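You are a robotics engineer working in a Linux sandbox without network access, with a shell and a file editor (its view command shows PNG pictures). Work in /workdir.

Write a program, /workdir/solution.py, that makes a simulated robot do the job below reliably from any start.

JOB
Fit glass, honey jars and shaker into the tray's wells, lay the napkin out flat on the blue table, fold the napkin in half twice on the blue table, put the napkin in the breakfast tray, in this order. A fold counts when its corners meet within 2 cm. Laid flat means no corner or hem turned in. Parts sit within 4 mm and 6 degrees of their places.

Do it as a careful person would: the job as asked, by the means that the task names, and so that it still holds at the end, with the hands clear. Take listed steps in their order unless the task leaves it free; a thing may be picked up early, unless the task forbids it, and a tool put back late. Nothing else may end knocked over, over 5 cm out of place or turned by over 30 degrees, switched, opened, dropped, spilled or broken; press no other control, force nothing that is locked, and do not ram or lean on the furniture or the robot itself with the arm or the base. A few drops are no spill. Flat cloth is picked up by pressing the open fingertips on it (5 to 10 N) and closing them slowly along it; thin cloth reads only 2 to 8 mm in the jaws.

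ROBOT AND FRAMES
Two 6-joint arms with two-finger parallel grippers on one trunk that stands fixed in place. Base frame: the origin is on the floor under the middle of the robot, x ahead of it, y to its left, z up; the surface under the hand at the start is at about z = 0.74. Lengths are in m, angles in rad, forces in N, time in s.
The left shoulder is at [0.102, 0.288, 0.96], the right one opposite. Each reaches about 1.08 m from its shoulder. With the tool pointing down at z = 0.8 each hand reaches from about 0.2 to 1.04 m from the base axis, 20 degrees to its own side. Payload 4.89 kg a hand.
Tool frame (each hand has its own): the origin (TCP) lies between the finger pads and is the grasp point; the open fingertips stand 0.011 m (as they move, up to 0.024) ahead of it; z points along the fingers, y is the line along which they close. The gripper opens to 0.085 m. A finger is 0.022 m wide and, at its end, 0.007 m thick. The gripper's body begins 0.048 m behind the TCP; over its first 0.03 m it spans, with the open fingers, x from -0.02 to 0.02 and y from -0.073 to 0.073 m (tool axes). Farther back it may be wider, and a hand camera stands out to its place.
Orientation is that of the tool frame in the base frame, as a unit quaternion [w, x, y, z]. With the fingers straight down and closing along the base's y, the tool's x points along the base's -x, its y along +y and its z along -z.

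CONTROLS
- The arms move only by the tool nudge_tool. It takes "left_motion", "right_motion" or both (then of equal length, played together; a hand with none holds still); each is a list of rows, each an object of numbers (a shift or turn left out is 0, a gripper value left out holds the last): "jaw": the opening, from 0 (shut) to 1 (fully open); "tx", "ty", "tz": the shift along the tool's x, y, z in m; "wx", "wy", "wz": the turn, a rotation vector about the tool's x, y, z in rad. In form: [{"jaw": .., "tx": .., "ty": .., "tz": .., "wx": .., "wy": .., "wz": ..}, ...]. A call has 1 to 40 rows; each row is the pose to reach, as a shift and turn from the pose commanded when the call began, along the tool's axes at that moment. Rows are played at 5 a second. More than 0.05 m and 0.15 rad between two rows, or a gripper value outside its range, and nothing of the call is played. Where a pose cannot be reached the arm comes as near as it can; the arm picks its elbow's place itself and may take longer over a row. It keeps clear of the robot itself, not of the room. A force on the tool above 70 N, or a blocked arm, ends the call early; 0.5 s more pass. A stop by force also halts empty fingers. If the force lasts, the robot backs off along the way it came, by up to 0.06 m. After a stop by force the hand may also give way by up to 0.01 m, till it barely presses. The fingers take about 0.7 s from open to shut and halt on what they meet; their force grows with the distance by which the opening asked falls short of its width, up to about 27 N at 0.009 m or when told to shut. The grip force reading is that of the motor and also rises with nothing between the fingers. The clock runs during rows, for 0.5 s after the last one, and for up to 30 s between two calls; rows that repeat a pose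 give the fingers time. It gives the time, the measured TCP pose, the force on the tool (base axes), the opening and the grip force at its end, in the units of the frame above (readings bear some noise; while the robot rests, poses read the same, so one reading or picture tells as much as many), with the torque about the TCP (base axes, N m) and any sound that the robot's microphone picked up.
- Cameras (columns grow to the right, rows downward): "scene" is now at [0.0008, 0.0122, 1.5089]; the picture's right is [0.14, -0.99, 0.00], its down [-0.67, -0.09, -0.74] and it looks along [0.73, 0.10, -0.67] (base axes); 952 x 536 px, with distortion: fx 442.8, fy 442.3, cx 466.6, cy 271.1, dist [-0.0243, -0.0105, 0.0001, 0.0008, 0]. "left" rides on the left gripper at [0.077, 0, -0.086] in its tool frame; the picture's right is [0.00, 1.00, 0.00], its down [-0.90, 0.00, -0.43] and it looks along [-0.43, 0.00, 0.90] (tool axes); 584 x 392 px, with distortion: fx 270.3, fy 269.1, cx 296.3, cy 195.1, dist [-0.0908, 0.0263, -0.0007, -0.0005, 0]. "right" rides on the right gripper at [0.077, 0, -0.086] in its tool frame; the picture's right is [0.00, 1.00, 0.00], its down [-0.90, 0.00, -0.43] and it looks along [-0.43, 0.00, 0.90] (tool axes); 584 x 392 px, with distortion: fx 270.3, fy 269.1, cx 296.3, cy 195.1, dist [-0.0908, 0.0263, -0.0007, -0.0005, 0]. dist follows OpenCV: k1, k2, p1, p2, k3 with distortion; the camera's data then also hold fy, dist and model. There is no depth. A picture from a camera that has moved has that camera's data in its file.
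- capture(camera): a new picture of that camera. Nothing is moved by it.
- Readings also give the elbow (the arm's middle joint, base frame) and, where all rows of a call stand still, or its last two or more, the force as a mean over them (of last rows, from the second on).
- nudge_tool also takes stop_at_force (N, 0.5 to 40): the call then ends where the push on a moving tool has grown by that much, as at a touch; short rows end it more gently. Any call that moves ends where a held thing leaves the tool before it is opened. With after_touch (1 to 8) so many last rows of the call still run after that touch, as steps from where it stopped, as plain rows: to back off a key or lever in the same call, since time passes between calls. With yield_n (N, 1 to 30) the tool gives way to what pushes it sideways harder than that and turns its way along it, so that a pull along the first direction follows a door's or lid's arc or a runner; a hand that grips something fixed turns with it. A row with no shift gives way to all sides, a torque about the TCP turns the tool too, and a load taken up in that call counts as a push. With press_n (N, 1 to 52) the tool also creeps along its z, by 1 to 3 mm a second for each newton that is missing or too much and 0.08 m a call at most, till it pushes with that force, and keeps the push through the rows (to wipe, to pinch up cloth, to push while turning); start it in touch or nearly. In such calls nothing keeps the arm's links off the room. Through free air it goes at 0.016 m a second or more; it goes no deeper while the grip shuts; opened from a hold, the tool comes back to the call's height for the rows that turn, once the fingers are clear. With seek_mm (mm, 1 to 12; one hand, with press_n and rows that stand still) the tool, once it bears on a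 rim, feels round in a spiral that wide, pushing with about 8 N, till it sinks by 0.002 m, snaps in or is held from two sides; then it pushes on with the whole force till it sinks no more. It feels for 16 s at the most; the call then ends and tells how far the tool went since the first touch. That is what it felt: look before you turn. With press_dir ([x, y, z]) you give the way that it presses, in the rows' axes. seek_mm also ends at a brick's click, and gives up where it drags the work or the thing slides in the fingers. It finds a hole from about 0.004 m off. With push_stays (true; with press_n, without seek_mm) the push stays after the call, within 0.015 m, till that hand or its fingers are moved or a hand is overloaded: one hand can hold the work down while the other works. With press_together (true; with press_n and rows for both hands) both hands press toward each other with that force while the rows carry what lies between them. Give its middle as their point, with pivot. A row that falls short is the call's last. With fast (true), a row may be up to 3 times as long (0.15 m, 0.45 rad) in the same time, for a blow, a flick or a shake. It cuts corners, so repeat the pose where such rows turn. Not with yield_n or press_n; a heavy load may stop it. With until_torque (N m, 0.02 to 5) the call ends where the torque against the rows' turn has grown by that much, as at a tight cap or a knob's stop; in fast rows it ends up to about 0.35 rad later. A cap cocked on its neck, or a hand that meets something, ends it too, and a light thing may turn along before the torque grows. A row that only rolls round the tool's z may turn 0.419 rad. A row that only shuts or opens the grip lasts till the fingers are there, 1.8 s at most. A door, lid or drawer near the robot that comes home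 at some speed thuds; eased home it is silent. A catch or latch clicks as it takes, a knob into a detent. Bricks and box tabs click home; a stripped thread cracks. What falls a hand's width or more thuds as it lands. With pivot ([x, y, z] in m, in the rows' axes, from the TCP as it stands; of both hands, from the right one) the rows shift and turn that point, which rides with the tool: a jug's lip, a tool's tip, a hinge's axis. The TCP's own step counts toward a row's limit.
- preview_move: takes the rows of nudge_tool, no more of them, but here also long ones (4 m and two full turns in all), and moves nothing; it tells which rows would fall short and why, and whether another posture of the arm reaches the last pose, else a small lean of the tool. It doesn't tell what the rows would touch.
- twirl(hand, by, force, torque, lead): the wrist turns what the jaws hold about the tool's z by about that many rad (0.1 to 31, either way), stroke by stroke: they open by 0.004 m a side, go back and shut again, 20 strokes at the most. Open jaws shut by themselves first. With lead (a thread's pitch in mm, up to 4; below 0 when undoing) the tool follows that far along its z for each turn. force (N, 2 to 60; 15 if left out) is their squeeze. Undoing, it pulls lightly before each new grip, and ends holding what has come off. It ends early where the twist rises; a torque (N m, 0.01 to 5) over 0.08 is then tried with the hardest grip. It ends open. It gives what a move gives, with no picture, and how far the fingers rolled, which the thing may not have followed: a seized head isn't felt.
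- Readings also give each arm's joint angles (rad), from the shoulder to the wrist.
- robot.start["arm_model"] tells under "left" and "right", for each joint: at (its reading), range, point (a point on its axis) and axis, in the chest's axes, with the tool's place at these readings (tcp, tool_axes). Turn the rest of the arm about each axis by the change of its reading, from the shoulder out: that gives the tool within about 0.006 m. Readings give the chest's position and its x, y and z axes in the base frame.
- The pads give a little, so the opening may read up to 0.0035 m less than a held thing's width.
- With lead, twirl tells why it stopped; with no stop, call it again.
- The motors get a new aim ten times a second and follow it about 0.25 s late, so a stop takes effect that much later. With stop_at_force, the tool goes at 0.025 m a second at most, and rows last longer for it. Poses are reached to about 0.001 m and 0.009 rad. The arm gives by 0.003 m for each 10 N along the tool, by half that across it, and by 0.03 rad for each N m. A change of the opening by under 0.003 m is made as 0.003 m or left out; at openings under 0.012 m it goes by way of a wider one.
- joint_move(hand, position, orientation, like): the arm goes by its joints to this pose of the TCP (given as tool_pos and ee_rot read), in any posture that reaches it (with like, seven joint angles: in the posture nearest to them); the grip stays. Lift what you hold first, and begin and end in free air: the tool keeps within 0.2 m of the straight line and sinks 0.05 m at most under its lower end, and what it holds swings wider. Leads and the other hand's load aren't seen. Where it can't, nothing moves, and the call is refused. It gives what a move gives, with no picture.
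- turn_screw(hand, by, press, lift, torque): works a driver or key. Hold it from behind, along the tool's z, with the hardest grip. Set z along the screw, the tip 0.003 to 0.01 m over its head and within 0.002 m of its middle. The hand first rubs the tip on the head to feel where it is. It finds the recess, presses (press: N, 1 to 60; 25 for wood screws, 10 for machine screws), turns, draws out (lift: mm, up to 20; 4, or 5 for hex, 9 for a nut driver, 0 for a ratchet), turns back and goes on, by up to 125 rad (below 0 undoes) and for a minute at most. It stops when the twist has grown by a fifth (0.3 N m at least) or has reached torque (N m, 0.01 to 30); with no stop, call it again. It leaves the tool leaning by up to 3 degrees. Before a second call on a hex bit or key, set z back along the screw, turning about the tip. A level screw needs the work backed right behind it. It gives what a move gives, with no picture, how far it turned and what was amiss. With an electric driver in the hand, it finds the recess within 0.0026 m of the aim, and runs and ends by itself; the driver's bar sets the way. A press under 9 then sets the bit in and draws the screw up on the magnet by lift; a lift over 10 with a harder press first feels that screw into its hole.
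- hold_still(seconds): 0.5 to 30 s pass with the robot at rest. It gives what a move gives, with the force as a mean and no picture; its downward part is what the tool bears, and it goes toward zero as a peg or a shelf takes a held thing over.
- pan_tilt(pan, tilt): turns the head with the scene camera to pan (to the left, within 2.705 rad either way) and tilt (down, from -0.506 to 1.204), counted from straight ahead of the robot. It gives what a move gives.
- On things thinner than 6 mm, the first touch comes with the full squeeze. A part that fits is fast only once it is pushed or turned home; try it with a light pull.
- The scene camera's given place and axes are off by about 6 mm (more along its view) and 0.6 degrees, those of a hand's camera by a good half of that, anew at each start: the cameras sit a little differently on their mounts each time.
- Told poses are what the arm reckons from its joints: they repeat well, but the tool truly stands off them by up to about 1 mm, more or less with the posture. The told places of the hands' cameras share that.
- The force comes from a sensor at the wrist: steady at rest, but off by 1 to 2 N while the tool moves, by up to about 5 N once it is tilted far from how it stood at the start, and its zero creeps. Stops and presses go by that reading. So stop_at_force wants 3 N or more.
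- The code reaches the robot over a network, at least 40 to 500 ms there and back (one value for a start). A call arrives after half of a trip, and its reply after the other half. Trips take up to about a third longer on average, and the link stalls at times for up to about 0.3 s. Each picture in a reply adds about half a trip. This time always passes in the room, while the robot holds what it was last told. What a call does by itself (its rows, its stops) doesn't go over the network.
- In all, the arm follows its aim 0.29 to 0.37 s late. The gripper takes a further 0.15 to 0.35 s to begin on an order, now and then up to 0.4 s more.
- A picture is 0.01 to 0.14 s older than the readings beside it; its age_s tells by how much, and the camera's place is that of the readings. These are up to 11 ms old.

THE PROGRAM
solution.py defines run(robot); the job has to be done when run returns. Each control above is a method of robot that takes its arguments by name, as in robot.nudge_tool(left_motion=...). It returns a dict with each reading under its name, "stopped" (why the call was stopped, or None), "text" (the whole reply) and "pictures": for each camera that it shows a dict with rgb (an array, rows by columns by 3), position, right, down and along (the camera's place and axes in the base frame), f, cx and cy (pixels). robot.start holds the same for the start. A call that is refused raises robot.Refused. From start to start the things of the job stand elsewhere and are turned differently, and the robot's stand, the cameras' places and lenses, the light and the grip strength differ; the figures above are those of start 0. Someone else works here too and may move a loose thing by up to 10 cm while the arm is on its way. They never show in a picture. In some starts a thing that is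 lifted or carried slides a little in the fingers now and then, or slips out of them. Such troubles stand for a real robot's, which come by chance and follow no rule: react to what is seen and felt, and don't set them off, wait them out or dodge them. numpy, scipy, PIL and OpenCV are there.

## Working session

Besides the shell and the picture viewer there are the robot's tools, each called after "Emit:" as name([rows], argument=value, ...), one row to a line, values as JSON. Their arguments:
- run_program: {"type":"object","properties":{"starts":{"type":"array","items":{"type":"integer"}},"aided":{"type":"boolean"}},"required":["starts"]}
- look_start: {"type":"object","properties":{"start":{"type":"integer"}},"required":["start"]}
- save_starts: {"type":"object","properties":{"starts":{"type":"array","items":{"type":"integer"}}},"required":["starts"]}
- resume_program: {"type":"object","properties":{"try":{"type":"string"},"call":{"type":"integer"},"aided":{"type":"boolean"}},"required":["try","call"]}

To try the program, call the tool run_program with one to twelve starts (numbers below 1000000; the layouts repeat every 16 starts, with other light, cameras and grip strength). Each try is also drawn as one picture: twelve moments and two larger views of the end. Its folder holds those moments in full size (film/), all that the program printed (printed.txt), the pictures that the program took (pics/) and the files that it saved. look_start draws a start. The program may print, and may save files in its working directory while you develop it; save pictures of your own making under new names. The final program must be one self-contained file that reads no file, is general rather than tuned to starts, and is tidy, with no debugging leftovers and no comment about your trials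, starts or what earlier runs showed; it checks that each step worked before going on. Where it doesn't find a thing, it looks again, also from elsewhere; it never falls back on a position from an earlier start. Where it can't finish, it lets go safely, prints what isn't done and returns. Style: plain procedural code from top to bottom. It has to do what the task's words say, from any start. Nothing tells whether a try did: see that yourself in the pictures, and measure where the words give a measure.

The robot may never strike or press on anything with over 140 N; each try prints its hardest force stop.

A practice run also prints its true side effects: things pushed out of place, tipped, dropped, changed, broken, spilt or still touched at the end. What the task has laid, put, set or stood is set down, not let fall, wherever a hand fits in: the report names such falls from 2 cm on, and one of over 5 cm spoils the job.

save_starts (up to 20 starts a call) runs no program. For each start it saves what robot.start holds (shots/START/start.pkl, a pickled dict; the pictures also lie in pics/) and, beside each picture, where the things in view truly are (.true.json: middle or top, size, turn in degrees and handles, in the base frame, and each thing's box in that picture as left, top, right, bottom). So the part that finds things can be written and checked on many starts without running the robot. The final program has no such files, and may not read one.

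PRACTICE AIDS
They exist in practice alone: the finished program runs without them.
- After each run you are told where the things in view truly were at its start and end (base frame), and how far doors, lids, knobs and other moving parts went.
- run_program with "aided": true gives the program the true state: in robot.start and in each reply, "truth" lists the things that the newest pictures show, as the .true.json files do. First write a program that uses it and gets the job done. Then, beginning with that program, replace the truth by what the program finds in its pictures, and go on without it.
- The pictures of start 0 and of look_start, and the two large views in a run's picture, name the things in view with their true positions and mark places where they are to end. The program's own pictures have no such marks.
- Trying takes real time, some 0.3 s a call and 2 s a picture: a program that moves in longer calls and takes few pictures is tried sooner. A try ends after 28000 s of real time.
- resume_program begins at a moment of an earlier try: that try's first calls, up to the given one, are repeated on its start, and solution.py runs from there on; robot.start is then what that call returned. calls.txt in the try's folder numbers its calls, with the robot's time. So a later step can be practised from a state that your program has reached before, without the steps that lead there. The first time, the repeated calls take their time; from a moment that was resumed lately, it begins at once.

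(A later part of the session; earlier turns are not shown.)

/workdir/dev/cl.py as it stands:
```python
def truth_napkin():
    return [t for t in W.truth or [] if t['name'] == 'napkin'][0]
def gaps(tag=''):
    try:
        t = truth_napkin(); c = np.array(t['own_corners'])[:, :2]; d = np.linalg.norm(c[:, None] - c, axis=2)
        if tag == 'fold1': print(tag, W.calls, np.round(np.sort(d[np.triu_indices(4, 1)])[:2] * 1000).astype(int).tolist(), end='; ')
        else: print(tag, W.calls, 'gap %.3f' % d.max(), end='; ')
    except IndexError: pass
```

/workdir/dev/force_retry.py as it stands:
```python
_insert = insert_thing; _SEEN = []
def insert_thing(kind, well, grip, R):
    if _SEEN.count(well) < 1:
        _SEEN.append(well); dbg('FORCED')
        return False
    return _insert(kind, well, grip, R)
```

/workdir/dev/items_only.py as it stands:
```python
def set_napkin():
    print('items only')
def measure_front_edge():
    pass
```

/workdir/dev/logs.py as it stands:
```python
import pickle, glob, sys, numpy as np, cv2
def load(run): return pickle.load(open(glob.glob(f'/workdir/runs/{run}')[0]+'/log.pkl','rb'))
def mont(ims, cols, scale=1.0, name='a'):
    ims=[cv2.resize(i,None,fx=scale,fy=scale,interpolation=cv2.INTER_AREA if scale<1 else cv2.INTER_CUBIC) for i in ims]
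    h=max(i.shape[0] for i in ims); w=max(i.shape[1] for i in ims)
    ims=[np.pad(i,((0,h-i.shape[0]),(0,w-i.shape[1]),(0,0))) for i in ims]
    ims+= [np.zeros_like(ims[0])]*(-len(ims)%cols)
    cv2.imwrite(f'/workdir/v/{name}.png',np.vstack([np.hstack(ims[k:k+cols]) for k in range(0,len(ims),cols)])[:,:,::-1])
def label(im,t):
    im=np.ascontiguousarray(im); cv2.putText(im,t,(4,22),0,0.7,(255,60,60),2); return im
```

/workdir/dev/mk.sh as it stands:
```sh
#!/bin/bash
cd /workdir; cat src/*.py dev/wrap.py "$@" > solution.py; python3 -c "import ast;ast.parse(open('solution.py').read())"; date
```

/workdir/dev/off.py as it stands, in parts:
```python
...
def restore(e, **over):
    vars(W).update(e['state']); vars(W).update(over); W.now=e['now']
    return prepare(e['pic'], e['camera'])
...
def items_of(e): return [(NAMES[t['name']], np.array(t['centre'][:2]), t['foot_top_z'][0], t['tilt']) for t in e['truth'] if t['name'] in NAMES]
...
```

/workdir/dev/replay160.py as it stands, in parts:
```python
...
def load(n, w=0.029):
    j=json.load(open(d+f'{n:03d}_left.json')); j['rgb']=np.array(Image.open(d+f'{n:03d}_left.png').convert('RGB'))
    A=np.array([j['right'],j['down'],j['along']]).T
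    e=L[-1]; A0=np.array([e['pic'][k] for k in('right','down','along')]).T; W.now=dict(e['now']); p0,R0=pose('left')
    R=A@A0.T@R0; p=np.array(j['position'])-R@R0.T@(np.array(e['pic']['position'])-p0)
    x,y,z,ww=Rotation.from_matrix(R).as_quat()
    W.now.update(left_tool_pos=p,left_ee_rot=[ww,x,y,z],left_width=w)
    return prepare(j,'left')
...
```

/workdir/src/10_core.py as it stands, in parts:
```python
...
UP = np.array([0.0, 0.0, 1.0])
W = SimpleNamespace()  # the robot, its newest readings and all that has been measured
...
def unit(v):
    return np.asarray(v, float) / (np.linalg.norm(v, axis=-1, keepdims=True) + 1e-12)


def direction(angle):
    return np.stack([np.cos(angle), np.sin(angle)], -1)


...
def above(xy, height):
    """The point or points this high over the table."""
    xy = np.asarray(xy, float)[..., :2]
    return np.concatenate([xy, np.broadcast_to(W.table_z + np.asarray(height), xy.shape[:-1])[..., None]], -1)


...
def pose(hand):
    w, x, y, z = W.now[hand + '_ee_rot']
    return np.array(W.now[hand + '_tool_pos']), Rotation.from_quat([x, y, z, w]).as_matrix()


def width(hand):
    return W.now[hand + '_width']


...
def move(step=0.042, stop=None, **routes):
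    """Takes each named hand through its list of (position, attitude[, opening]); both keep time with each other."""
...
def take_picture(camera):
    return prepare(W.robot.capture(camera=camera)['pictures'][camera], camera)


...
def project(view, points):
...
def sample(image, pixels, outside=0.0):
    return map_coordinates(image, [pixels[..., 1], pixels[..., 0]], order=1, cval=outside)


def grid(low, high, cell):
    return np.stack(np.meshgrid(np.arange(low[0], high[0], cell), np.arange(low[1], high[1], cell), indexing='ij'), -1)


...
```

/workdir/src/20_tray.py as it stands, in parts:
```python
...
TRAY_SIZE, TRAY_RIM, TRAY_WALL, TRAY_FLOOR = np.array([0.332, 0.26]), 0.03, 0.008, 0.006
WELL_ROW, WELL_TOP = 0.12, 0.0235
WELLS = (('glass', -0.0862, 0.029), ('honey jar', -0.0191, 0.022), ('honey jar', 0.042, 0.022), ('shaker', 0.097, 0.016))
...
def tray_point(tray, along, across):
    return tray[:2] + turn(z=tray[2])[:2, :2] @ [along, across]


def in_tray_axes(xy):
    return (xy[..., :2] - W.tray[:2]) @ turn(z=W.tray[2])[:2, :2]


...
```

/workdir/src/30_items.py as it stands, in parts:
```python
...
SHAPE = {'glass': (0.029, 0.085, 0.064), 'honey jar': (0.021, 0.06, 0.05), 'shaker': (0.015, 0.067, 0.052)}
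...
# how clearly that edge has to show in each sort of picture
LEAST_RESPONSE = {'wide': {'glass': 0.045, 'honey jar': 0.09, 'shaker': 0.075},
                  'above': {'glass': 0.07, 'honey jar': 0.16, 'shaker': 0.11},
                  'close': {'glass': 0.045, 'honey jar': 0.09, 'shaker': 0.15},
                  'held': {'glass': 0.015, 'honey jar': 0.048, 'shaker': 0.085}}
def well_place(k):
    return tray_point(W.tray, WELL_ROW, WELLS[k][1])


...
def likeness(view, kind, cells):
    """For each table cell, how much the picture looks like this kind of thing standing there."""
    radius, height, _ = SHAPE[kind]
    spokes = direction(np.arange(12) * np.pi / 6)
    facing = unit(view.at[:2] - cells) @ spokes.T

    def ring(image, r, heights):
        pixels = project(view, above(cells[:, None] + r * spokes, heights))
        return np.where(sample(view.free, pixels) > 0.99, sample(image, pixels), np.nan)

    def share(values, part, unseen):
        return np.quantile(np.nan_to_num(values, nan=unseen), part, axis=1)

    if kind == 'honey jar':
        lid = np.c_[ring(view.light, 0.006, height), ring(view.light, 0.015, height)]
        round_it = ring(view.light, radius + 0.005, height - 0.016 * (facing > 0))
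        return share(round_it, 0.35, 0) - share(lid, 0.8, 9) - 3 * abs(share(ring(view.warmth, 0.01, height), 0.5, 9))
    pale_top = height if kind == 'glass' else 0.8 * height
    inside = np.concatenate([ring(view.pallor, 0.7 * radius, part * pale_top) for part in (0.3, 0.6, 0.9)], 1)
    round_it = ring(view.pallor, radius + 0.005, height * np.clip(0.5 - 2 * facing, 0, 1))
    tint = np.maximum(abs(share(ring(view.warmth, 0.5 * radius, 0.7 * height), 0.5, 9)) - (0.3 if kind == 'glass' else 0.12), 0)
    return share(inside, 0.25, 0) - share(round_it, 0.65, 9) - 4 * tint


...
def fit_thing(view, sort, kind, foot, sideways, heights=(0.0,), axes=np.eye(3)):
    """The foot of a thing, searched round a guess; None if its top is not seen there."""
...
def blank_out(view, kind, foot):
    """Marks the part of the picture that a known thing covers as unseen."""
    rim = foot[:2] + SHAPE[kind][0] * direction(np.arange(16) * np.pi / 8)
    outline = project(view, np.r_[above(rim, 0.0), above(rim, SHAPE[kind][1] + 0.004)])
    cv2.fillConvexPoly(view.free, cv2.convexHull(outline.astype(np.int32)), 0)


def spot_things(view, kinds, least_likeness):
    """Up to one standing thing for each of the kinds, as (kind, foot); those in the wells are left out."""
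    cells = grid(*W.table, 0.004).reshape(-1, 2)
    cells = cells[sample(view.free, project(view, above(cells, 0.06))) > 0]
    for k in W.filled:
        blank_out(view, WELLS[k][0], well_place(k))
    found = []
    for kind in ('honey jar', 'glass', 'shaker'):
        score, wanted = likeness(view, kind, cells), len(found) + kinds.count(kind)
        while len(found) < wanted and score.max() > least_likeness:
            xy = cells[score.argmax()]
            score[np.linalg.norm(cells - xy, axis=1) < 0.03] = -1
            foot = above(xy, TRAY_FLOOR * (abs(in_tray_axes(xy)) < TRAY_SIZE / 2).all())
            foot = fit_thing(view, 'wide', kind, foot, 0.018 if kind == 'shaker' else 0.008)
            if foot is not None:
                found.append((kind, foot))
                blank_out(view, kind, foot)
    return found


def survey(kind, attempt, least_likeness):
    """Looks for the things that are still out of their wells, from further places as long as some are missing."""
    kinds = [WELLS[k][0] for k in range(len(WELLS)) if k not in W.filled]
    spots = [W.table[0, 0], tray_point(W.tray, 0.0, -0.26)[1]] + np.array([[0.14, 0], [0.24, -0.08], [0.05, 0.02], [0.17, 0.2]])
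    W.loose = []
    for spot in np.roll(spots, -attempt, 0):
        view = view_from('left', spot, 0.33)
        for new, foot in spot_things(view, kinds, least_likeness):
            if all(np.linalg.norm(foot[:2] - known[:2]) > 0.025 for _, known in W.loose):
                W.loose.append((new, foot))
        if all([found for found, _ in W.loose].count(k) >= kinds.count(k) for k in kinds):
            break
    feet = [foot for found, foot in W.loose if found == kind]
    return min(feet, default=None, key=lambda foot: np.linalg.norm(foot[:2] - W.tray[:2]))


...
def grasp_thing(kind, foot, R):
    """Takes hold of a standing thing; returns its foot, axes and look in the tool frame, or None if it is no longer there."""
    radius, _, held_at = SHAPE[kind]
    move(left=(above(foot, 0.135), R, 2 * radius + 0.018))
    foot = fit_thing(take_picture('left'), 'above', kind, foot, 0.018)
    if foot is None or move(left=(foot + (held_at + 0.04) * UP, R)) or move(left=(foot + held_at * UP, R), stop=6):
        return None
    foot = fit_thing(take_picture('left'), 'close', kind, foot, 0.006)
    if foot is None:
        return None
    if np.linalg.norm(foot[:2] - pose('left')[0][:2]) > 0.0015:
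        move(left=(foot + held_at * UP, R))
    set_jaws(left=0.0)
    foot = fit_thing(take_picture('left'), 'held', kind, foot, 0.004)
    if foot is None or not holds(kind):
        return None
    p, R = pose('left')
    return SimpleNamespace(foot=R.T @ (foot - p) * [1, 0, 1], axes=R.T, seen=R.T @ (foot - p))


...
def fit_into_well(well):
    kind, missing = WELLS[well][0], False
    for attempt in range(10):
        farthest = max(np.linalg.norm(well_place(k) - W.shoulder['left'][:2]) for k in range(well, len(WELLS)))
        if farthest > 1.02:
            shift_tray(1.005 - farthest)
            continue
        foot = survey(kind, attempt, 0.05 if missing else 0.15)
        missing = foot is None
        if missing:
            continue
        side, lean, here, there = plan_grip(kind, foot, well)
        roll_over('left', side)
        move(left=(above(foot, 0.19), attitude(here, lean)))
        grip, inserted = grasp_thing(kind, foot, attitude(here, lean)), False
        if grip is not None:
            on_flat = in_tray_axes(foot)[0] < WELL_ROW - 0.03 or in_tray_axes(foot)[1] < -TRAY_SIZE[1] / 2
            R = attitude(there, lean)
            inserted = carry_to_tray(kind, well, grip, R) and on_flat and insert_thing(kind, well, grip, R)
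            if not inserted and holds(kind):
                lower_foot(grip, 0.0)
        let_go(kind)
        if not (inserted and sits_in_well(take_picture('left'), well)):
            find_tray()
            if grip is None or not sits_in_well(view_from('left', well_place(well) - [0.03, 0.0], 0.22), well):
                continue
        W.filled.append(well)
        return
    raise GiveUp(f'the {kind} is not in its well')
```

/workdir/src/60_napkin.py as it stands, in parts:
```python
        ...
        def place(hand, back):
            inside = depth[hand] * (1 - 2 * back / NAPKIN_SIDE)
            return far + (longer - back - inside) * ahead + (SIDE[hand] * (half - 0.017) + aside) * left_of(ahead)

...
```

```bash
cd /workdir; f(){ sed -n "/^\[$2\]/,/^\[$3\]/p" runs/069_start$1/dev.txt | sed 's/break.*juice[^;]*; //; s/napkin open.*//; s/<fit_into_well<do_the_job//; s/ z 0.74[0-9]*//g' | grep "PIC.*\(survey\|grasp\)\|nudge 2 grasp.*, 0\.87" | cut -c1-130; echo; }; f 81 134 166; f 87 217 240; f 88 104 124; sed -n "/^\[85\]/,/^\[177\]/p" runs/069_start82/dev.txt | grep PIC | awk '{print $5}' | cut -d'<' -f1 | uniq -c | tr '\n' ' '
```

```text
[136] PIC 55 left survey honey [0.945, 0.402]; honey [0.866, 0.464]; salt  [0.797, 0.173]; 
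[138] PIC 56 left survey honey [0.945, 0.402]; honey [0.866, 0.464]; salt  [0.797, 0.173]; 
[140] nudge 2 grasp_thing t 213.4  l [0.6751, 0.2691, 0.8753] w 0.0605 
[141] PIC 57 left grasp_thing honey [0.945, 0.402]; honey [0.866, 0.464]; salt  [0.797, 0.173]; 
[148] PIC 60 left survey honey [0.945, 0.402]; honey [0.866, 0.464]; salt  [0.797, 0.173]; 
[150] nudge 2 grasp_thing t 226.1  l [0.6756, 0.268, 0.8751] w 0.0605 
[151] PIC 61 left grasp_thing honey [0.945, 0.402]; honey [0.866, 0.464]; salt  [0.797, 0.173]; 
[158] PIC 64 left survey honey [0.945, 0.402]; honey [0.866, 0.464]; salt  [0.797, 0.173]; 
[160] PIC 65 left survey honey [0.945, 0.402]; honey [0.866, 0.464]; salt  [0.797, 0.173]; 
[162] nudge 2 grasp_thing t 240.7  l [0.8651, 0.4629, 0.8751] w 0.0605 
[163] PIC 66 left grasp_thing honey [0.945, 0.402]; honey [0.866, 0.464]; salt  [0.797, 0.173]; 
[166] PIC 67 left grasp_thing honey [0.945, 0.402]; honey [0.866, 0.464]; salt  [0.797, 0.173]; 

[219] PIC 89 left survey honey [0.947, 0.393]; honey [0.948, 0.454]; salt  [0.872, 0.486]; 
[221] PIC 90 left survey honey [0.947, 0.393]; honey [0.948, 0.454]; salt  [0.872, 0.486]; 
[223] nudge 2 grasp_thing t 286.4  l [0.8501, 0.4811, 0.8752] w 0.048 
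[224] PIC 91 left grasp_thing honey [0.947, 0.393]; honey [0.948, 0.454]; salt  [0.872, 0.486]; 
[231] PIC 94 left survey honey [0.947, 0.393]; honey [0.948, 0.454]; salt  [0.872, 0.486]; 
[233] nudge 2 grasp_thing t 298.0  l [0.8573, 0.4731, 0.8745] w 0.048 
[234] PIC 95 left grasp_thing honey [0.947, 0.393]; honey [0.948, 0.454]; salt  [0.872, 0.486]; 
[237] PIC 96 left grasp_thing honey [0.947, 0.393]; honey [0.948, 0.454]; salt  [0.872, 0.486]; 
[239] PIC 97 left grasp_thing honey [0.947, 0.393]; honey [0.948, 0.454]; salt  [0.872, 0.487]; 

[104] PIC 46 left grasp_thing honey [0.799, 0.433]; honey [0.903, 0.112]; salt  [0.794, 0.163]; 
[106] PIC 47 left grasp_thing honey [0.8, 0.434]; honey [0.903, 0.112]; salt  [0.794, 0.163]; 
[122] PIC 54 left survey honey [0.878, 0.434]; honey [0.903, 0.112]; salt  [0.794, 0.163]; 

      2 find_tray       1 fit_into_well       4 survey       3 grasp_thing       2 carry_to_tray       1 insert_thing       1 fit_into_well      23 survey       3 grasp_thing       1 carry_to_tray       1 find_tray 
```

```bash
cd /workdir; sed -n "/^\[108\]/,/^\[177\]/p" runs/069_start82/dev.txt | sed 's/juice[^;]*; //; s/napkin open.*//; s/<fit_into_well<do_the_job//; s/ z 0.74[0-9]*//g' | grep "PIC" | cut -c1-130 | sed -n '1,7p;22,27p'; python3 - <<'E'
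exec(open('/workdir/dev/off.py').read())
L=load('069_start82'); idx=[i for i,e in enumerate(L) if e['tag'].startswith('survey') and len(e['state']['filled'])==2]
print(idx); ims=[]
for i in idx[:12]:
    e=L[i]; v=restore(e)
    for j in W.filled: blank_out(v, WELLS[j][0], well_place(j))
    for t in items_of(e):
        if t[0]=='honey jar' and np.linalg.norm(t[1]-well_place(1))>0.02:
            foot=np.r_[t[1],t[2]+W.table_z-0.74]; cells=t[1]+grid((-0.008,-0.008),(0.009,0.009),0.004).reshape(-1,2)
            like=likeness(v,'honey jar',cells).max(); fit_thing(v,'wide','honey jar',foot,0.004); print(i,t[1],in_tray_axes(t[1]).round(3),round(like,2),round(W.response,3))
    if len(ims)<4: ims.append(label(e['pic']['rgb'],str(i)))
M=load('069_start81'); ims+=[label(M[i]['pic']['rgb'],'81:%d'%i) for i in (56,57)]
mont(ims,3,0.8,'a')
E
```

```text
[109] PIC 48 left carry_to_tray break [0.93, 0.423]; honey [0.987, 0.443]; honey [0.973, 0.404] z 0.784; salt  [0.767, 0.15]; 
[113] PIC 49 left insert_thing<insert_thing break [0.93, 0.423]; honey [0.983, 0.468]; honey [1.051, 0.408] z 0.767; salt  [0.767,
[117] PIC 50 left fit_into_well<do_the_job break [0.93, 0.423]; honey [0.983, 0.468]; honey [1.05, 0.408]; salt  [0.767, 0.15]; 
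[119] PIC 51 left survey break [0.93, 0.423]; honey [0.983, 0.468]; honey [1.05, 0.408]; salt  [0.767, 0.15]; 
[121] PIC 52 left survey break [0.93, 0.423]; honey [0.983, 0.468]; honey [1.05, 0.408]; salt  [0.767, 0.15]; 
[123] PIC 53 left survey break [0.93, 0.423]; honey [0.983, 0.468]; honey [1.05, 0.408]; salt  [0.767, 0.15]; 
[125] PIC 54 left survey break [0.93, 0.423]; honey [0.983, 0.468]; honey [1.05, 0.408]; salt  [0.767, 0.15]; 
[155] PIC 69 left survey break [0.93, 0.423]; honey [0.983, 0.468]; honey [1.05, 0.408]; salt  [0.767, 0.15]; 
[157] PIC 70 left survey break [0.93, 0.423]; honey [0.983, 0.468]; honey [1.05, 0.408]; salt  [0.767, 0.15]; 
[159] PIC 71 left survey break [0.93, 0.423]; honey [0.983, 0.468]; honey [1.05, 0.408]; salt  [0.767, 0.15]; 
[161] PIC 72 left survey break [0.93, 0.423]; honey [0.983, 0.468]; honey [1.05, 0.408]; salt  [0.767, 0.15]; 
[163] PIC 73 left survey break [0.93, 0.423]; honey [0.983, 0.468]; honey [1.05, 0.408]; salt  [0.767, 0.15]; 
[166] PIC 74 left grasp_thing break [0.93, 0.423]; honey [0.983, 0.468]; honey [1.05, 0.408]; salt  [0.767, 0.15]; 
[51, 52, 53, 54, 55, 56, 57, 58, 59, 60, 61, 62, 63, 64, 65, 66, 67, 68, 69, 70, 71, 72, 73, 81, 82, 83, 84, 85]
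51 [0.983 0.468] [0.055 0.042] -36.0 0.0
52 [0.983 0.468] [0.055 0.042] -36.0 0.0
53 [0.983 0.468] [0.055 0.042] -36.0 0.0
54 [0.983 0.468] [0.055 0.042] -0.0 0.287
55 [0.983 0.468] [0.055 0.042] -36.0 0.0
56 [0.983 0.468] [0.055 0.042] -36.0 0.0
57 [0.983 0.468] [0.055 0.042] 0.0 0.28
58 [0.983 0.468] [0.055 0.042] -36.0 0.0
59 [0.983 0.468] [0.055 0.042] -36.0 0.0
60 [0.983 0.468] [0.055 0.042] 0.0 0.268
61 [0.983 0.468] [0.055 0.042] -36.0 0.0
62 [0.983 0.468] [0.055 0.042] -36.0 0.0
```

View /workdir/v/a.png

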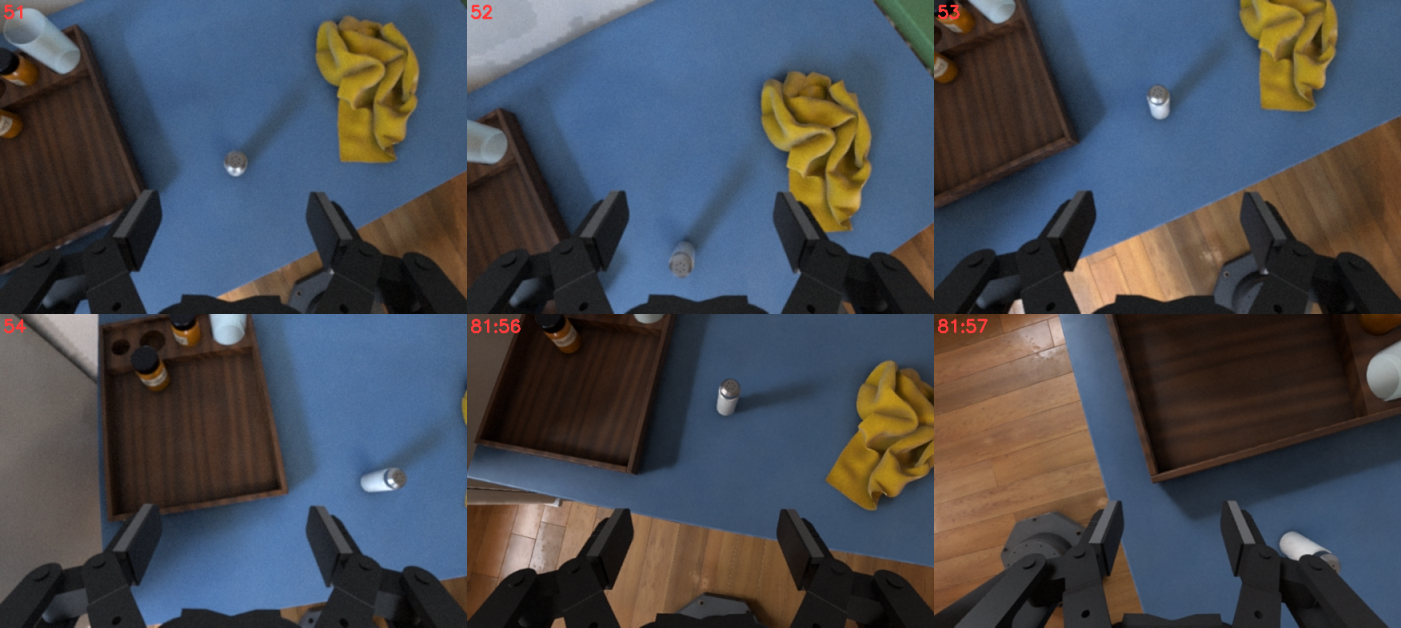

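```bash
cd /workdir; cat > dev/jarfeat.py <<'E'
exec(open('/workdir/dev/off.py').read())
import pickle, os
from multiprocessing import Pool
def dbg(*a): pass
def feats(view,cells):
    radius,height,_=SHAPE['honey jar']; spokes=direction(np.arange(12)*np.pi/6); facing=unit(view.at[:2]-cells)@spokes.T
    def ring(image,r,heights):
        pixels=project(view,above(cells[:,None]+r*spokes,heights)); return np.where(sample(view.free,pixels)>0.99,sample(image,pixels),np.nan)
    def share(values,part,unseen): return np.quantile(np.nan_to_num(values,nan=unseen),part,axis=1)
    tint=abs(view.warmth)
    lid=lambda im:np.c_[ring(im,0.006,height),ring(im,0.015,height)]
    rnd=lambda im:ring(im,radius+0.005,height-0.016*(facing>0))
    return np.c_[share(rnd(view.light),0.35,0)-share(lid(view.light),0.8,9),abs(share(ring(view.warmth,0.01,height),0.5,9)),share(lid(tint),0.8,9),share(rnd(tint),0.35,0)]
def job(d):
    out=[]
    L=pickle.load(open(d+'/log.pkl','rb')); n=0
    for i,e in enumerate(L):
        tag=e['tag'].split('<')[0]
        if tag not in('survey','fit_into_well') or not e['truth'] or len(e['state']['filled'])>2: continue
        v=restore(e)
        if tag=='fit_into_well' and width('left')<0.08: continue
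        if 'start82' in d and 62<i<74: continue
        cells=grid(*W.table,0.004).reshape(-1,2); cells=cells[sample(v.free,project(v,above(cells,0.06)))>0]
        for j in W.filled: blank_out(v,WELLS[j][0],well_place(j))
        F=feats(v,cells); jars=[t for t in items_of(e) if t[0]=='honey jar']
        far=np.ones(len(cells),bool); true=[]
        for t in jars:
            dist=np.linalg.norm(cells-t[1],axis=1); far&=dist>0.03
            if any(np.linalg.norm(t[1]-well_place(j))<0.015 for j in W.filled): continue
            px=project(v,above(t[1]+0.026*direction(np.arange(12)*np.pi/6),0.06))
            if (sample(v.free,px)>0.99).all(): true.append((t[2]>0.744,F[dist<0.012]))
        out.append((d[-11:],i,tag,true,F[far&(F[:,0]>-0.3)&(F[:,1]<0.3)].astype(np.float32)))
    return out
ds=sorted(d for p in ('051','064','067','068','069') for d in glob.glob(f'/workdir/runs/{p}*') if os.path.exists(d+'/log.pkl'))
with Pool(2) as P: R=sum(P.map(job,ds),[])
pickle.dump(R,open('/workdir/dev/jarfeat.pkl','wb'))
E
OMP_NUM_THREADS=1 timeout 575 python3 dev/jarfeat.py 2>&1 | tail; cat > dev/jarfeat2.py <<'E'
import pickle,numpy as np
R=pickle.load(open('/workdir/dev/jarfeat.pkl','rb')); print(len(R))
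for w in [(1,-3,0,0),(1,0,-3,0),(1,0,-3,1),(1,0,-3,2),(1,0,-3,3),(0.5,0,-3,2),(1,0,-4,2),(0.5,0,-2,2),(0.5,0,-4,3),(0.3,0,-3,2)]:
    w=np.array(w); T={0:[],1:[]}; Fa=[]
    for d,i,tag,true,F in R:
        for tray,f in true: T[int(tray)].append((f@w).max())
        if len(F): Fa.append((F@w).max())
    q=lambda x,p:np.round(np.percentile(x,p),2).tolist()
    print(w,'table',len(T[0]),q(T[0],[0,2,50]),'tray',len(T[1]),q(T[1],[0,2,50]),'false',q(Fa,[50,90,98,100]))
E
python3 dev/jarfeat2.py
```

```text
501
[ 1 -3  0  0] table 347 [0.41, 0.63, 1.05] tray 150 [0.0, 0.02, 0.32] false [0.01, 0.12, 0.23, 0.41]
[ 1  0 -3  0] table 347 [0.37, 0.53, 0.98] tray 150 [-0.1, -0.05, 0.27] false [-0.23, -0.03, 0.09, 0.25]
[ 1  0 -3  1] table 347 [0.54, 0.72, 1.24] tray 150 [0.06, 0.1, 0.53] false [-0.11, 0.06, 0.18, 0.36]
[ 1  0 -3  2] table 347 [0.72, 0.96, 1.5] tray 150 [0.19, 0.25, 0.8] false [0.03, 0.22, 0.34, 0.55]
[ 1  0 -3  3] table 347 [0.91, 1.17, 1.77] tray 150 [0.3, 0.43, 1.08] false [0.25, 0.45, 0.57, 0.82]
[ 0.5  0.  -3.   2. ] table 347 [0.39, 0.54, 0.88] tray 150 [0.07, 0.18, 0.57] false [-0.03, 0.12, 0.2, 0.31]
[ 1  0 -4  2] table 347 [0.64, 0.84, 1.41] tray 150 [0.09, 0.15, 0.72] false [-0.11, 0.09, 0.21, 0.28]
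[ 0.5  0.  -2.   2. ] table 347 [0.5, 0.65, 0.97] tray 150 [0.18, 0.26, 0.64] false [0.14, 0.26, 0.34, 0.41]
[ 0.5  0.  -4.   3. ] table 347 [0.45, 0.66, 1.05] tray 150 [0.14, 0.27, 0.77] false [0.01, 0.25, 0.39, 0.52]
[ 0.3  0.  -3.   2. ] table 347 [0.24, 0.37, 0.63] tray 150 [0.05, 0.15, 0.47] false [-0.02, 0.13, 0.22, 0.34]
```

```bash
cd /workdir; python3 - <<'E'
p='src/30_items.py'; s=open(p).read()
a=s[s.index("    if kind == 'honey jar':\n        lid ="):s.index("    pale_top =")]
b='''    if kind == 'honey jar':
        images = view.light, abs(view.warmth)
        lid = [share(np.c_[ring(image, 0.006, height), ring(image, 0.015, height)], 0.8, 9) for image in images]
        round_it = [share(ring(image, radius + 0.005, height - 0.016 * (facing > 0)), 0.35, 0) for image in images]
        return round_it[0] - lid[0] + 2 * round_it[1] - 3 * lid[1]
'''
s=s.replace(a,b); open(p,'w').write(s)
E
cat > dev/jar3.py <<'E'
exec(open('/workdir/dev/off.py').read())
import pickle, os
from multiprocessing import Pool
def dbg(*a): pass
kind='honey jar'
def job(d):
    out=[]
    L=pickle.load(open(d+'/log.pkl','rb'))
    for i,e in enumerate(L):
        tag=e['tag'].split('<')[0]
        if tag!='survey' or not e['truth'] or len(e['state']['filled'])>2: continue
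        if 'start82' in d and 62<i<74: continue
        v=restore(e)
        cells=grid(*W.table,0.004).reshape(-1,2); cells=cells[sample(v.free,project(v,above(cells,0.06)))>0]
        for j in W.filled: blank_out(v,WELLS[j][0],well_place(j))
        score=likeness(v,kind,cells); jars=[t for t in items_of(e) if t[0]==kind and not any(np.linalg.norm(t[1]-well_place(j))<0.015 for j in W.filled)]
        full=[(sample(v.free,project(v,above(t[1]+0.026*direction(np.arange(12)*np.pi/6),0.06)))>0.99).all() for t in jars]; seen=set()
        while score.max()>0.0:
            sc=score.max(); xy=cells[score.argmax()]; score[np.linalg.norm(cells-xy,axis=1)<0.03]=-1
            foot=above(xy,TRAY_FLOOR*(abs(in_tray_axes(xy))<TRAY_SIZE/2).all()); LEAST_RESPONSE['wide'][kind]=-1
            f=fit_thing(v,'wide',kind,foot,0.008); err=[np.linalg.norm(t[1]-f[:2]) for t in jars]
            if err and min(err)<0.012:
                j=int(np.argmin(err)); 
                if j not in seen: out.append(('true' if full[j] else 'part',sc,W.response,d[-11:],i,jars[j][2]>0.744)); seen.add(j); blank_out(v,kind,f)
            else: out.append(('false',sc,W.response,d[-11:],i,0))
        out+=[('true',0,0,d[-11:],i,t[2]>0.744) for j,t in enumerate(jars) if full[j] and j not in seen]
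    return out
ds=sorted(d for p in ('041','051','064','067','068','069') for d in glob.glob(f'/workdir/runs/{p}*') if os.path.exists(d+'/log.pkl'))
with Pool(2) as P: R=sum(P.map(job,ds),[])
for sc in (0.05,0.1,0.15,0.2,0.25):
    print(sc,[(r,'miss',sum(x[0]=='true' and not(x[1]>sc and x[2]>r) for x in R),'false',sum(x[0]=='false' and x[1]>sc and x[2]>r for x in R)) for r in (0.09,0.11,0.13,0.15,0.17)])
T=[x for x in R if x[0]=='true']; print(len(T),sum(x[5] for x in T),'low resp',[(round(float(x[1]),2),round(float(x[2]),2),x[3],x[4]) for x in sorted(T,key=lambda x:x[2])[:5]],'low like',[(round(float(x[1]),2),round(float(x[2]),2)) for x in sorted(T,key=lambda x:x[1])[:6]])
print('false',[(round(float(x[1]),2),round(float(x[2]),2),x[3],x[4]) for x in sorted((x for x in R if x[0]=='false' and x[1]>0.1),key=lambda x:-x[2])[:6]])
E
OMP_NUM_THREADS=1 timeout 575 python3 dev/jar3.py 2>&1 | tail
```

```text
0.05 [(0.09, 'miss', 0, 'false', np.int64(144)), (0.11, 'miss', 0, 'false', np.int64(113)), (0.13, 'miss', 0, 'false', np.int64(100)), (0.15, 'miss', 0, 'false', np.int64(87)), (0.17, 'miss', 0, 'false', np.int64(79))]
0.1 [(0.09, 'miss', 0, 'false', np.int64(99)), (0.11, 'miss', 0, 'false', np.int64(83)), (0.13, 'miss', 0, 'false', np.int64(73)), (0.15, 'miss', 0, 'false', np.int64(64)), (0.17, 'miss', 0, 'false', np.int64(58))]
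0.15 [(0.09, 'miss', 0, 'false', np.int64(78)), (0.11, 'miss', 0, 'false', np.int64(67)), (0.13, 'miss', 0, 'false', np.int64(58)), (0.15, 'miss', 0, 'false', np.int64(54)), (0.17, 'miss', 0, 'false', np.int64(49))]
0.2 [(0.09, 'miss', 0, 'false', np.int64(46)), (0.11, 'miss', 0, 'false', np.int64(42)), (0.13, 'miss', 0, 'false', np.int64(33)), (0.15, 'miss', 0, 'false', np.int64(32)), (0.17, 'miss', 0, 'false', np.int64(31))]
0.25 [(0.09, 'miss', 2, 'false', np.int64(24)), (0.11, 'miss', 2, 'false', np.int64(24)), (0.13, 'miss', 2, 'false', np.int64(21)), (0.15, 'miss', 2, 'false', np.int64(20)), (0.17, 'miss', 2, 'false', np.int64(20))]
466 81 low resp [(0.62, 0.18, 'start160012', 39), (0.45, 0.19, '069_start82', 85), (0.46, 0.19, '069_start82', 82), (0.62, 0.2, '067_start67', 44), (0.81, 0.2, '068_start74', 57)] low like [(0.23, 0.29), (0.25, 0.27), (0.26, 0.28), (0.41, 0.29), (0.45, 0.19), (0.46, 0.19)]
false [(0.23, 0.26, '064_start55', 11), (0.15, 0.26, '068_start73', 82), (0.31, 0.26, '064_start53', 11), (0.11, 0.26, '068_start73', 73), (0.39, 0.25, '068_start73', 30), (0.44, 0.25, '069_start81', 39)]
```

```bash
cd /workdir; sed -i "s/else: out.append(('false',sc,W.response,d\[-11:\],i,0))/else: out.append(('false',sc,W.response,d[-11:],i,in_tray_axes(f).round(2).tolist(),min((round(float(np.linalg.norm(t[1]-f[:2])),3),t[0][:3]) for t in items_of(e))))/" dev/jar3.py; cat >> dev/jar3.py <<'E'
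pickle.dump(R,open('/workdir/dev/jar3.pkl','wb'))
import collections
print(collections.Counter(str(x[5]) for x in R if x[0]=='false' and x[1]>0.15 and x[2]>0.13).most_common(30))
print([(round(float(x[1]),2),round(float(x[2]),2),*x[3:]) for x in sorted((x for x in R if x[0]=='false' and x[2]>0.13),key=lambda x:-x[1])[:8]])
E
OMP_NUM_THREADS=1 timeout 575 python3 dev/jar3.py 2>&1 | tail -2
```

```text
[('[0.1, 0.03]', 8), ('[0.09, 0.03]', 8), ('[0.1, -0.12]', 6), ('[0.1, -0.02]', 6), ('[-0.14, 0.07]', 5), ('[0.11, -0.06]', 3), ('[0.11, -0.12]', 3), ('[0.08, -0.11]', 2), ('[0.07, -0.04]', 2), ('[0.09, -0.02]', 2), ('[0.09, 0.08]', 2), ('[0.12, -0.13]', 1), ('[0.09, -0.11]', 1), ('[0.09, -0.05]', 1), ('[0.11, -0.05]', 1), ('[0.1, -0.1]', 1), ('[0.09, -0.03]', 1), ('[0.09, -0.12]', 1), ('[-0.15, 0.07]', 1), ('[0.09, -0.1]', 1), ('[0.1, -0.03]', 1), ('[0.1, -0.05]', 1)]
[(0.55, 0.21, '069_start81', 20, [0.1, -0.12], (0.072, 'gla')), (0.49, 0.25, '064_start53', 12, [0.1, -0.12], (0.068, 'gla')), (0.44, 0.25, '069_start81', 39, [0.1, -0.02], (0.053, 'hon')), (0.43, 0.19, 'start160012', 20, [0.1, -0.12], (0.07, 'gla')), (0.42, 0.19, '069_start88', 25, [0.11, -0.06], (0.069, 'gla')), (0.4, 0.2, '069_start88', 17, [0.11, -0.06], (0.155, 'hon')), (0.39, 0.25, '068_start73', 30, [0.1, -0.02], (0.071, 'gla')), (0.35, 0.22, '069_start87', 19, [0.11, -0.12], (0.084, 'gla'))]
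```

```bash
cd /workdir; python3 - <<'E'
p='src/30_items.py'; s=open(p).read()
def rep(a,b):
    global s
    assert s.count(a)==1,(a,s.count(a)); s=s.replace(a,b)
rep("'wide': {'glass': 0.045, 'honey jar': 0.09,","'wide': {'glass': 0.045, 'honey jar': 0.125,")
rep('''def spot_things(view, kinds, least_likeness):''','''def is_look_alike(view, kind, foot):
    """Whether a find is one that a closer look has ruled out, or a lid that is only the dark of a well."""
    sight = foot + SHAPE[kind][1] * UP - view.at
    behind = view.at[:2] + sight[:2] * (W.table_z + WELL_TOP - view.at[2]) / sight[2]
    return (any(np.linalg.norm(foot[:2] - place[:2]) < 0.012 for place in W.vacant)
            or kind == 'honey jar' and any(np.linalg.norm(behind - well_place(k)) < 0.015 for k in range(len(WELLS))))


def spot_things(view, kinds, least_likeness):''')
rep("            if foot is not None:\n                found.append","            if foot is not None and not is_look_alike(view, kind, foot):\n                found.append")
rep("""np.array([[0.14, 0], [0.24, -0.08], [0.05, 0.02], [0.17, 0.2]])
    W.loose = []
    for spot in np.roll(spots, -attempt, 0):""","""np.array([[0.14, 0], [0.24, -0.08], [0.05, 0.02]])
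    W.loose = []
    for spot in np.roll([*spots, tray_point(W.tray, 0.0, -0.02)], attempt, 0):""")
a=s[s.index("    foot = fit_thing(take_picture('left'), 'above'"):s.index("    if np.linalg.norm(foot[:2] - pose('left')[0][:2]) > 0.0015:")]
b="""    surveyed, foot = foot, fit_thing(take_picture('left'), 'above', kind, foot, 0.018)
    if foot is not None:
        if move(left=(foot + (held_at + 0.04) * UP, R)) or move(left=(foot + held_at * UP, R), stop=6):
            return None
        foot = fit_thing(take_picture('left'), 'close', kind, foot, 0.006)
    if foot is None:
        W.vacant.append(surveyed)
        return None
"""
s=s.replace(a,b)
rep("    kind, missing = WELLS[well][0], False\n","    kind, missing, W.vacant = WELLS[well][0], False, []\n")
rep("        if missing:\n            continue\n","        if missing:\n            W.vacant = []\n            continue\n")
open(p,'w').write(s)
E
cat > dev/surveyfp.py <<'E'
exec(open('/workdir/dev/off.py').read())
import pickle, os, collections
from multiprocessing import Pool
def dbg(*a): pass
def job(d):
    out=[]
    L=pickle.load(open(d+'/log.pkl','rb'))
    for i,e in enumerate(L):
        if e['tag'].split('<')[0] not in('survey',) or not e['truth'] or ('start82' in d and 62<i<74): continue
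        v=restore(e,vacant=[]); k=len(W.filled); free=v.free.copy()
        got=spot_things(v,[WELLS[j][0] for j in range(k,4)],0.15)
        its=[t for t in items_of(e) if not any(np.linalg.norm(t[1]-well_place(j))<0.015 for j in W.filled)]
        for kind,f in got:
            err=min([np.linalg.norm(t[1]-f[:2]) for t in its if t[0]==kind],default=1)
            out.append((kind,'false' if err>0.012 else 'true',d[-11:],i,np.round(in_tray_axes(f),2).tolist()))
        for t in its:
            r,h,_=SHAPE[t[0]]; ring=t[1]+(r+0.005)*direction(np.arange(12)*np.pi/6)
            if (sample(free,project(v,np.r_[above(ring,h),above(ring,0.0)]))>0.99).all() and not any(kk==t[0] and np.linalg.norm(f[:2]-t[1])<0.012 for kk,f in got):
                out.append((t[0],'missed',d[-11:],i,np.round(in_tray_axes(t[1]),2).tolist()))
    return out
ds=sorted(d for p in (sys.argv[1:] or ('041','051','064','067','068','069')) for d in glob.glob(f'/workdir/runs/{p}*') if os.path.exists(d+'/log.pkl'))
with Pool(2) as P: R=sum(P.map(job,ds),[])
for kind in SHAPE:
    print(kind,collections.Counter(r[1] for r in R if r[0]==kind))
    for w in ('false','missed'): print('   ',w,[r[2:] for r in R if r[:2]==(kind,w)][:9])
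E
OMP_NUM_THREADS=1 timeout 575 python3 dev/surveyfp.py 2>&1 | tail
```

```text
glass Counter({'true': 92, 'false': 2, 'missed': 1})
    false [('068_start70', 26, [0.03, -0.08]), ('068_start70', 34, [0.03, -0.08])]
    missed [('start160012', 21, [0.04, -0.07])]
honey jar Counter({'true': 528, 'false': 5})
    false [('start160012', 21, [0.07, -0.04]), ('067_start63', 56, [-0.14, 0.07]), ('067_start67', 26, [0.07, -0.04]), ('068_start68', 70, [-0.15, 0.07]), ('068_start75', 82, [-0.14, 0.07])]
    missed []
shaker Counter({'true': 432, 'missed': 27, 'false': 6})
    false [('068_start70', 103, [0.03, 0.07]), ('068_start72', 97, [0.02, 0.05]), ('068_start73', 108, [0.02, 0.07]), ('069_start81', 82, [0.03, 0.06]), ('069_start87', 90, [0.02, 0.07]), ('069_start87', 94, [0.03, 0.06])]
    missed [('051_start26', 32, [-0.04, -0.32]), ('064_start53', 11, [0.1, -0.28]), ('064_start53', 19, [0.09, -0.28]), ('064_start53', 28, [0.09, -0.28]), ('064_start53', 37, [0.09, -0.28]), ('start160012', 38, [-0.07, -0.28]), ('start160012', 55, [-0.07, -0.28]), ('067_start67', 25, [-0.11, -0.33]), ('067_start67', 43, [-0.11, -0.33])]
```

```bash
cd /workdir; dev/mk.sh dev/cl.py dev/items_only.py dev/force_retry.py
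```

```text
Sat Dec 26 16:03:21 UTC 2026
```

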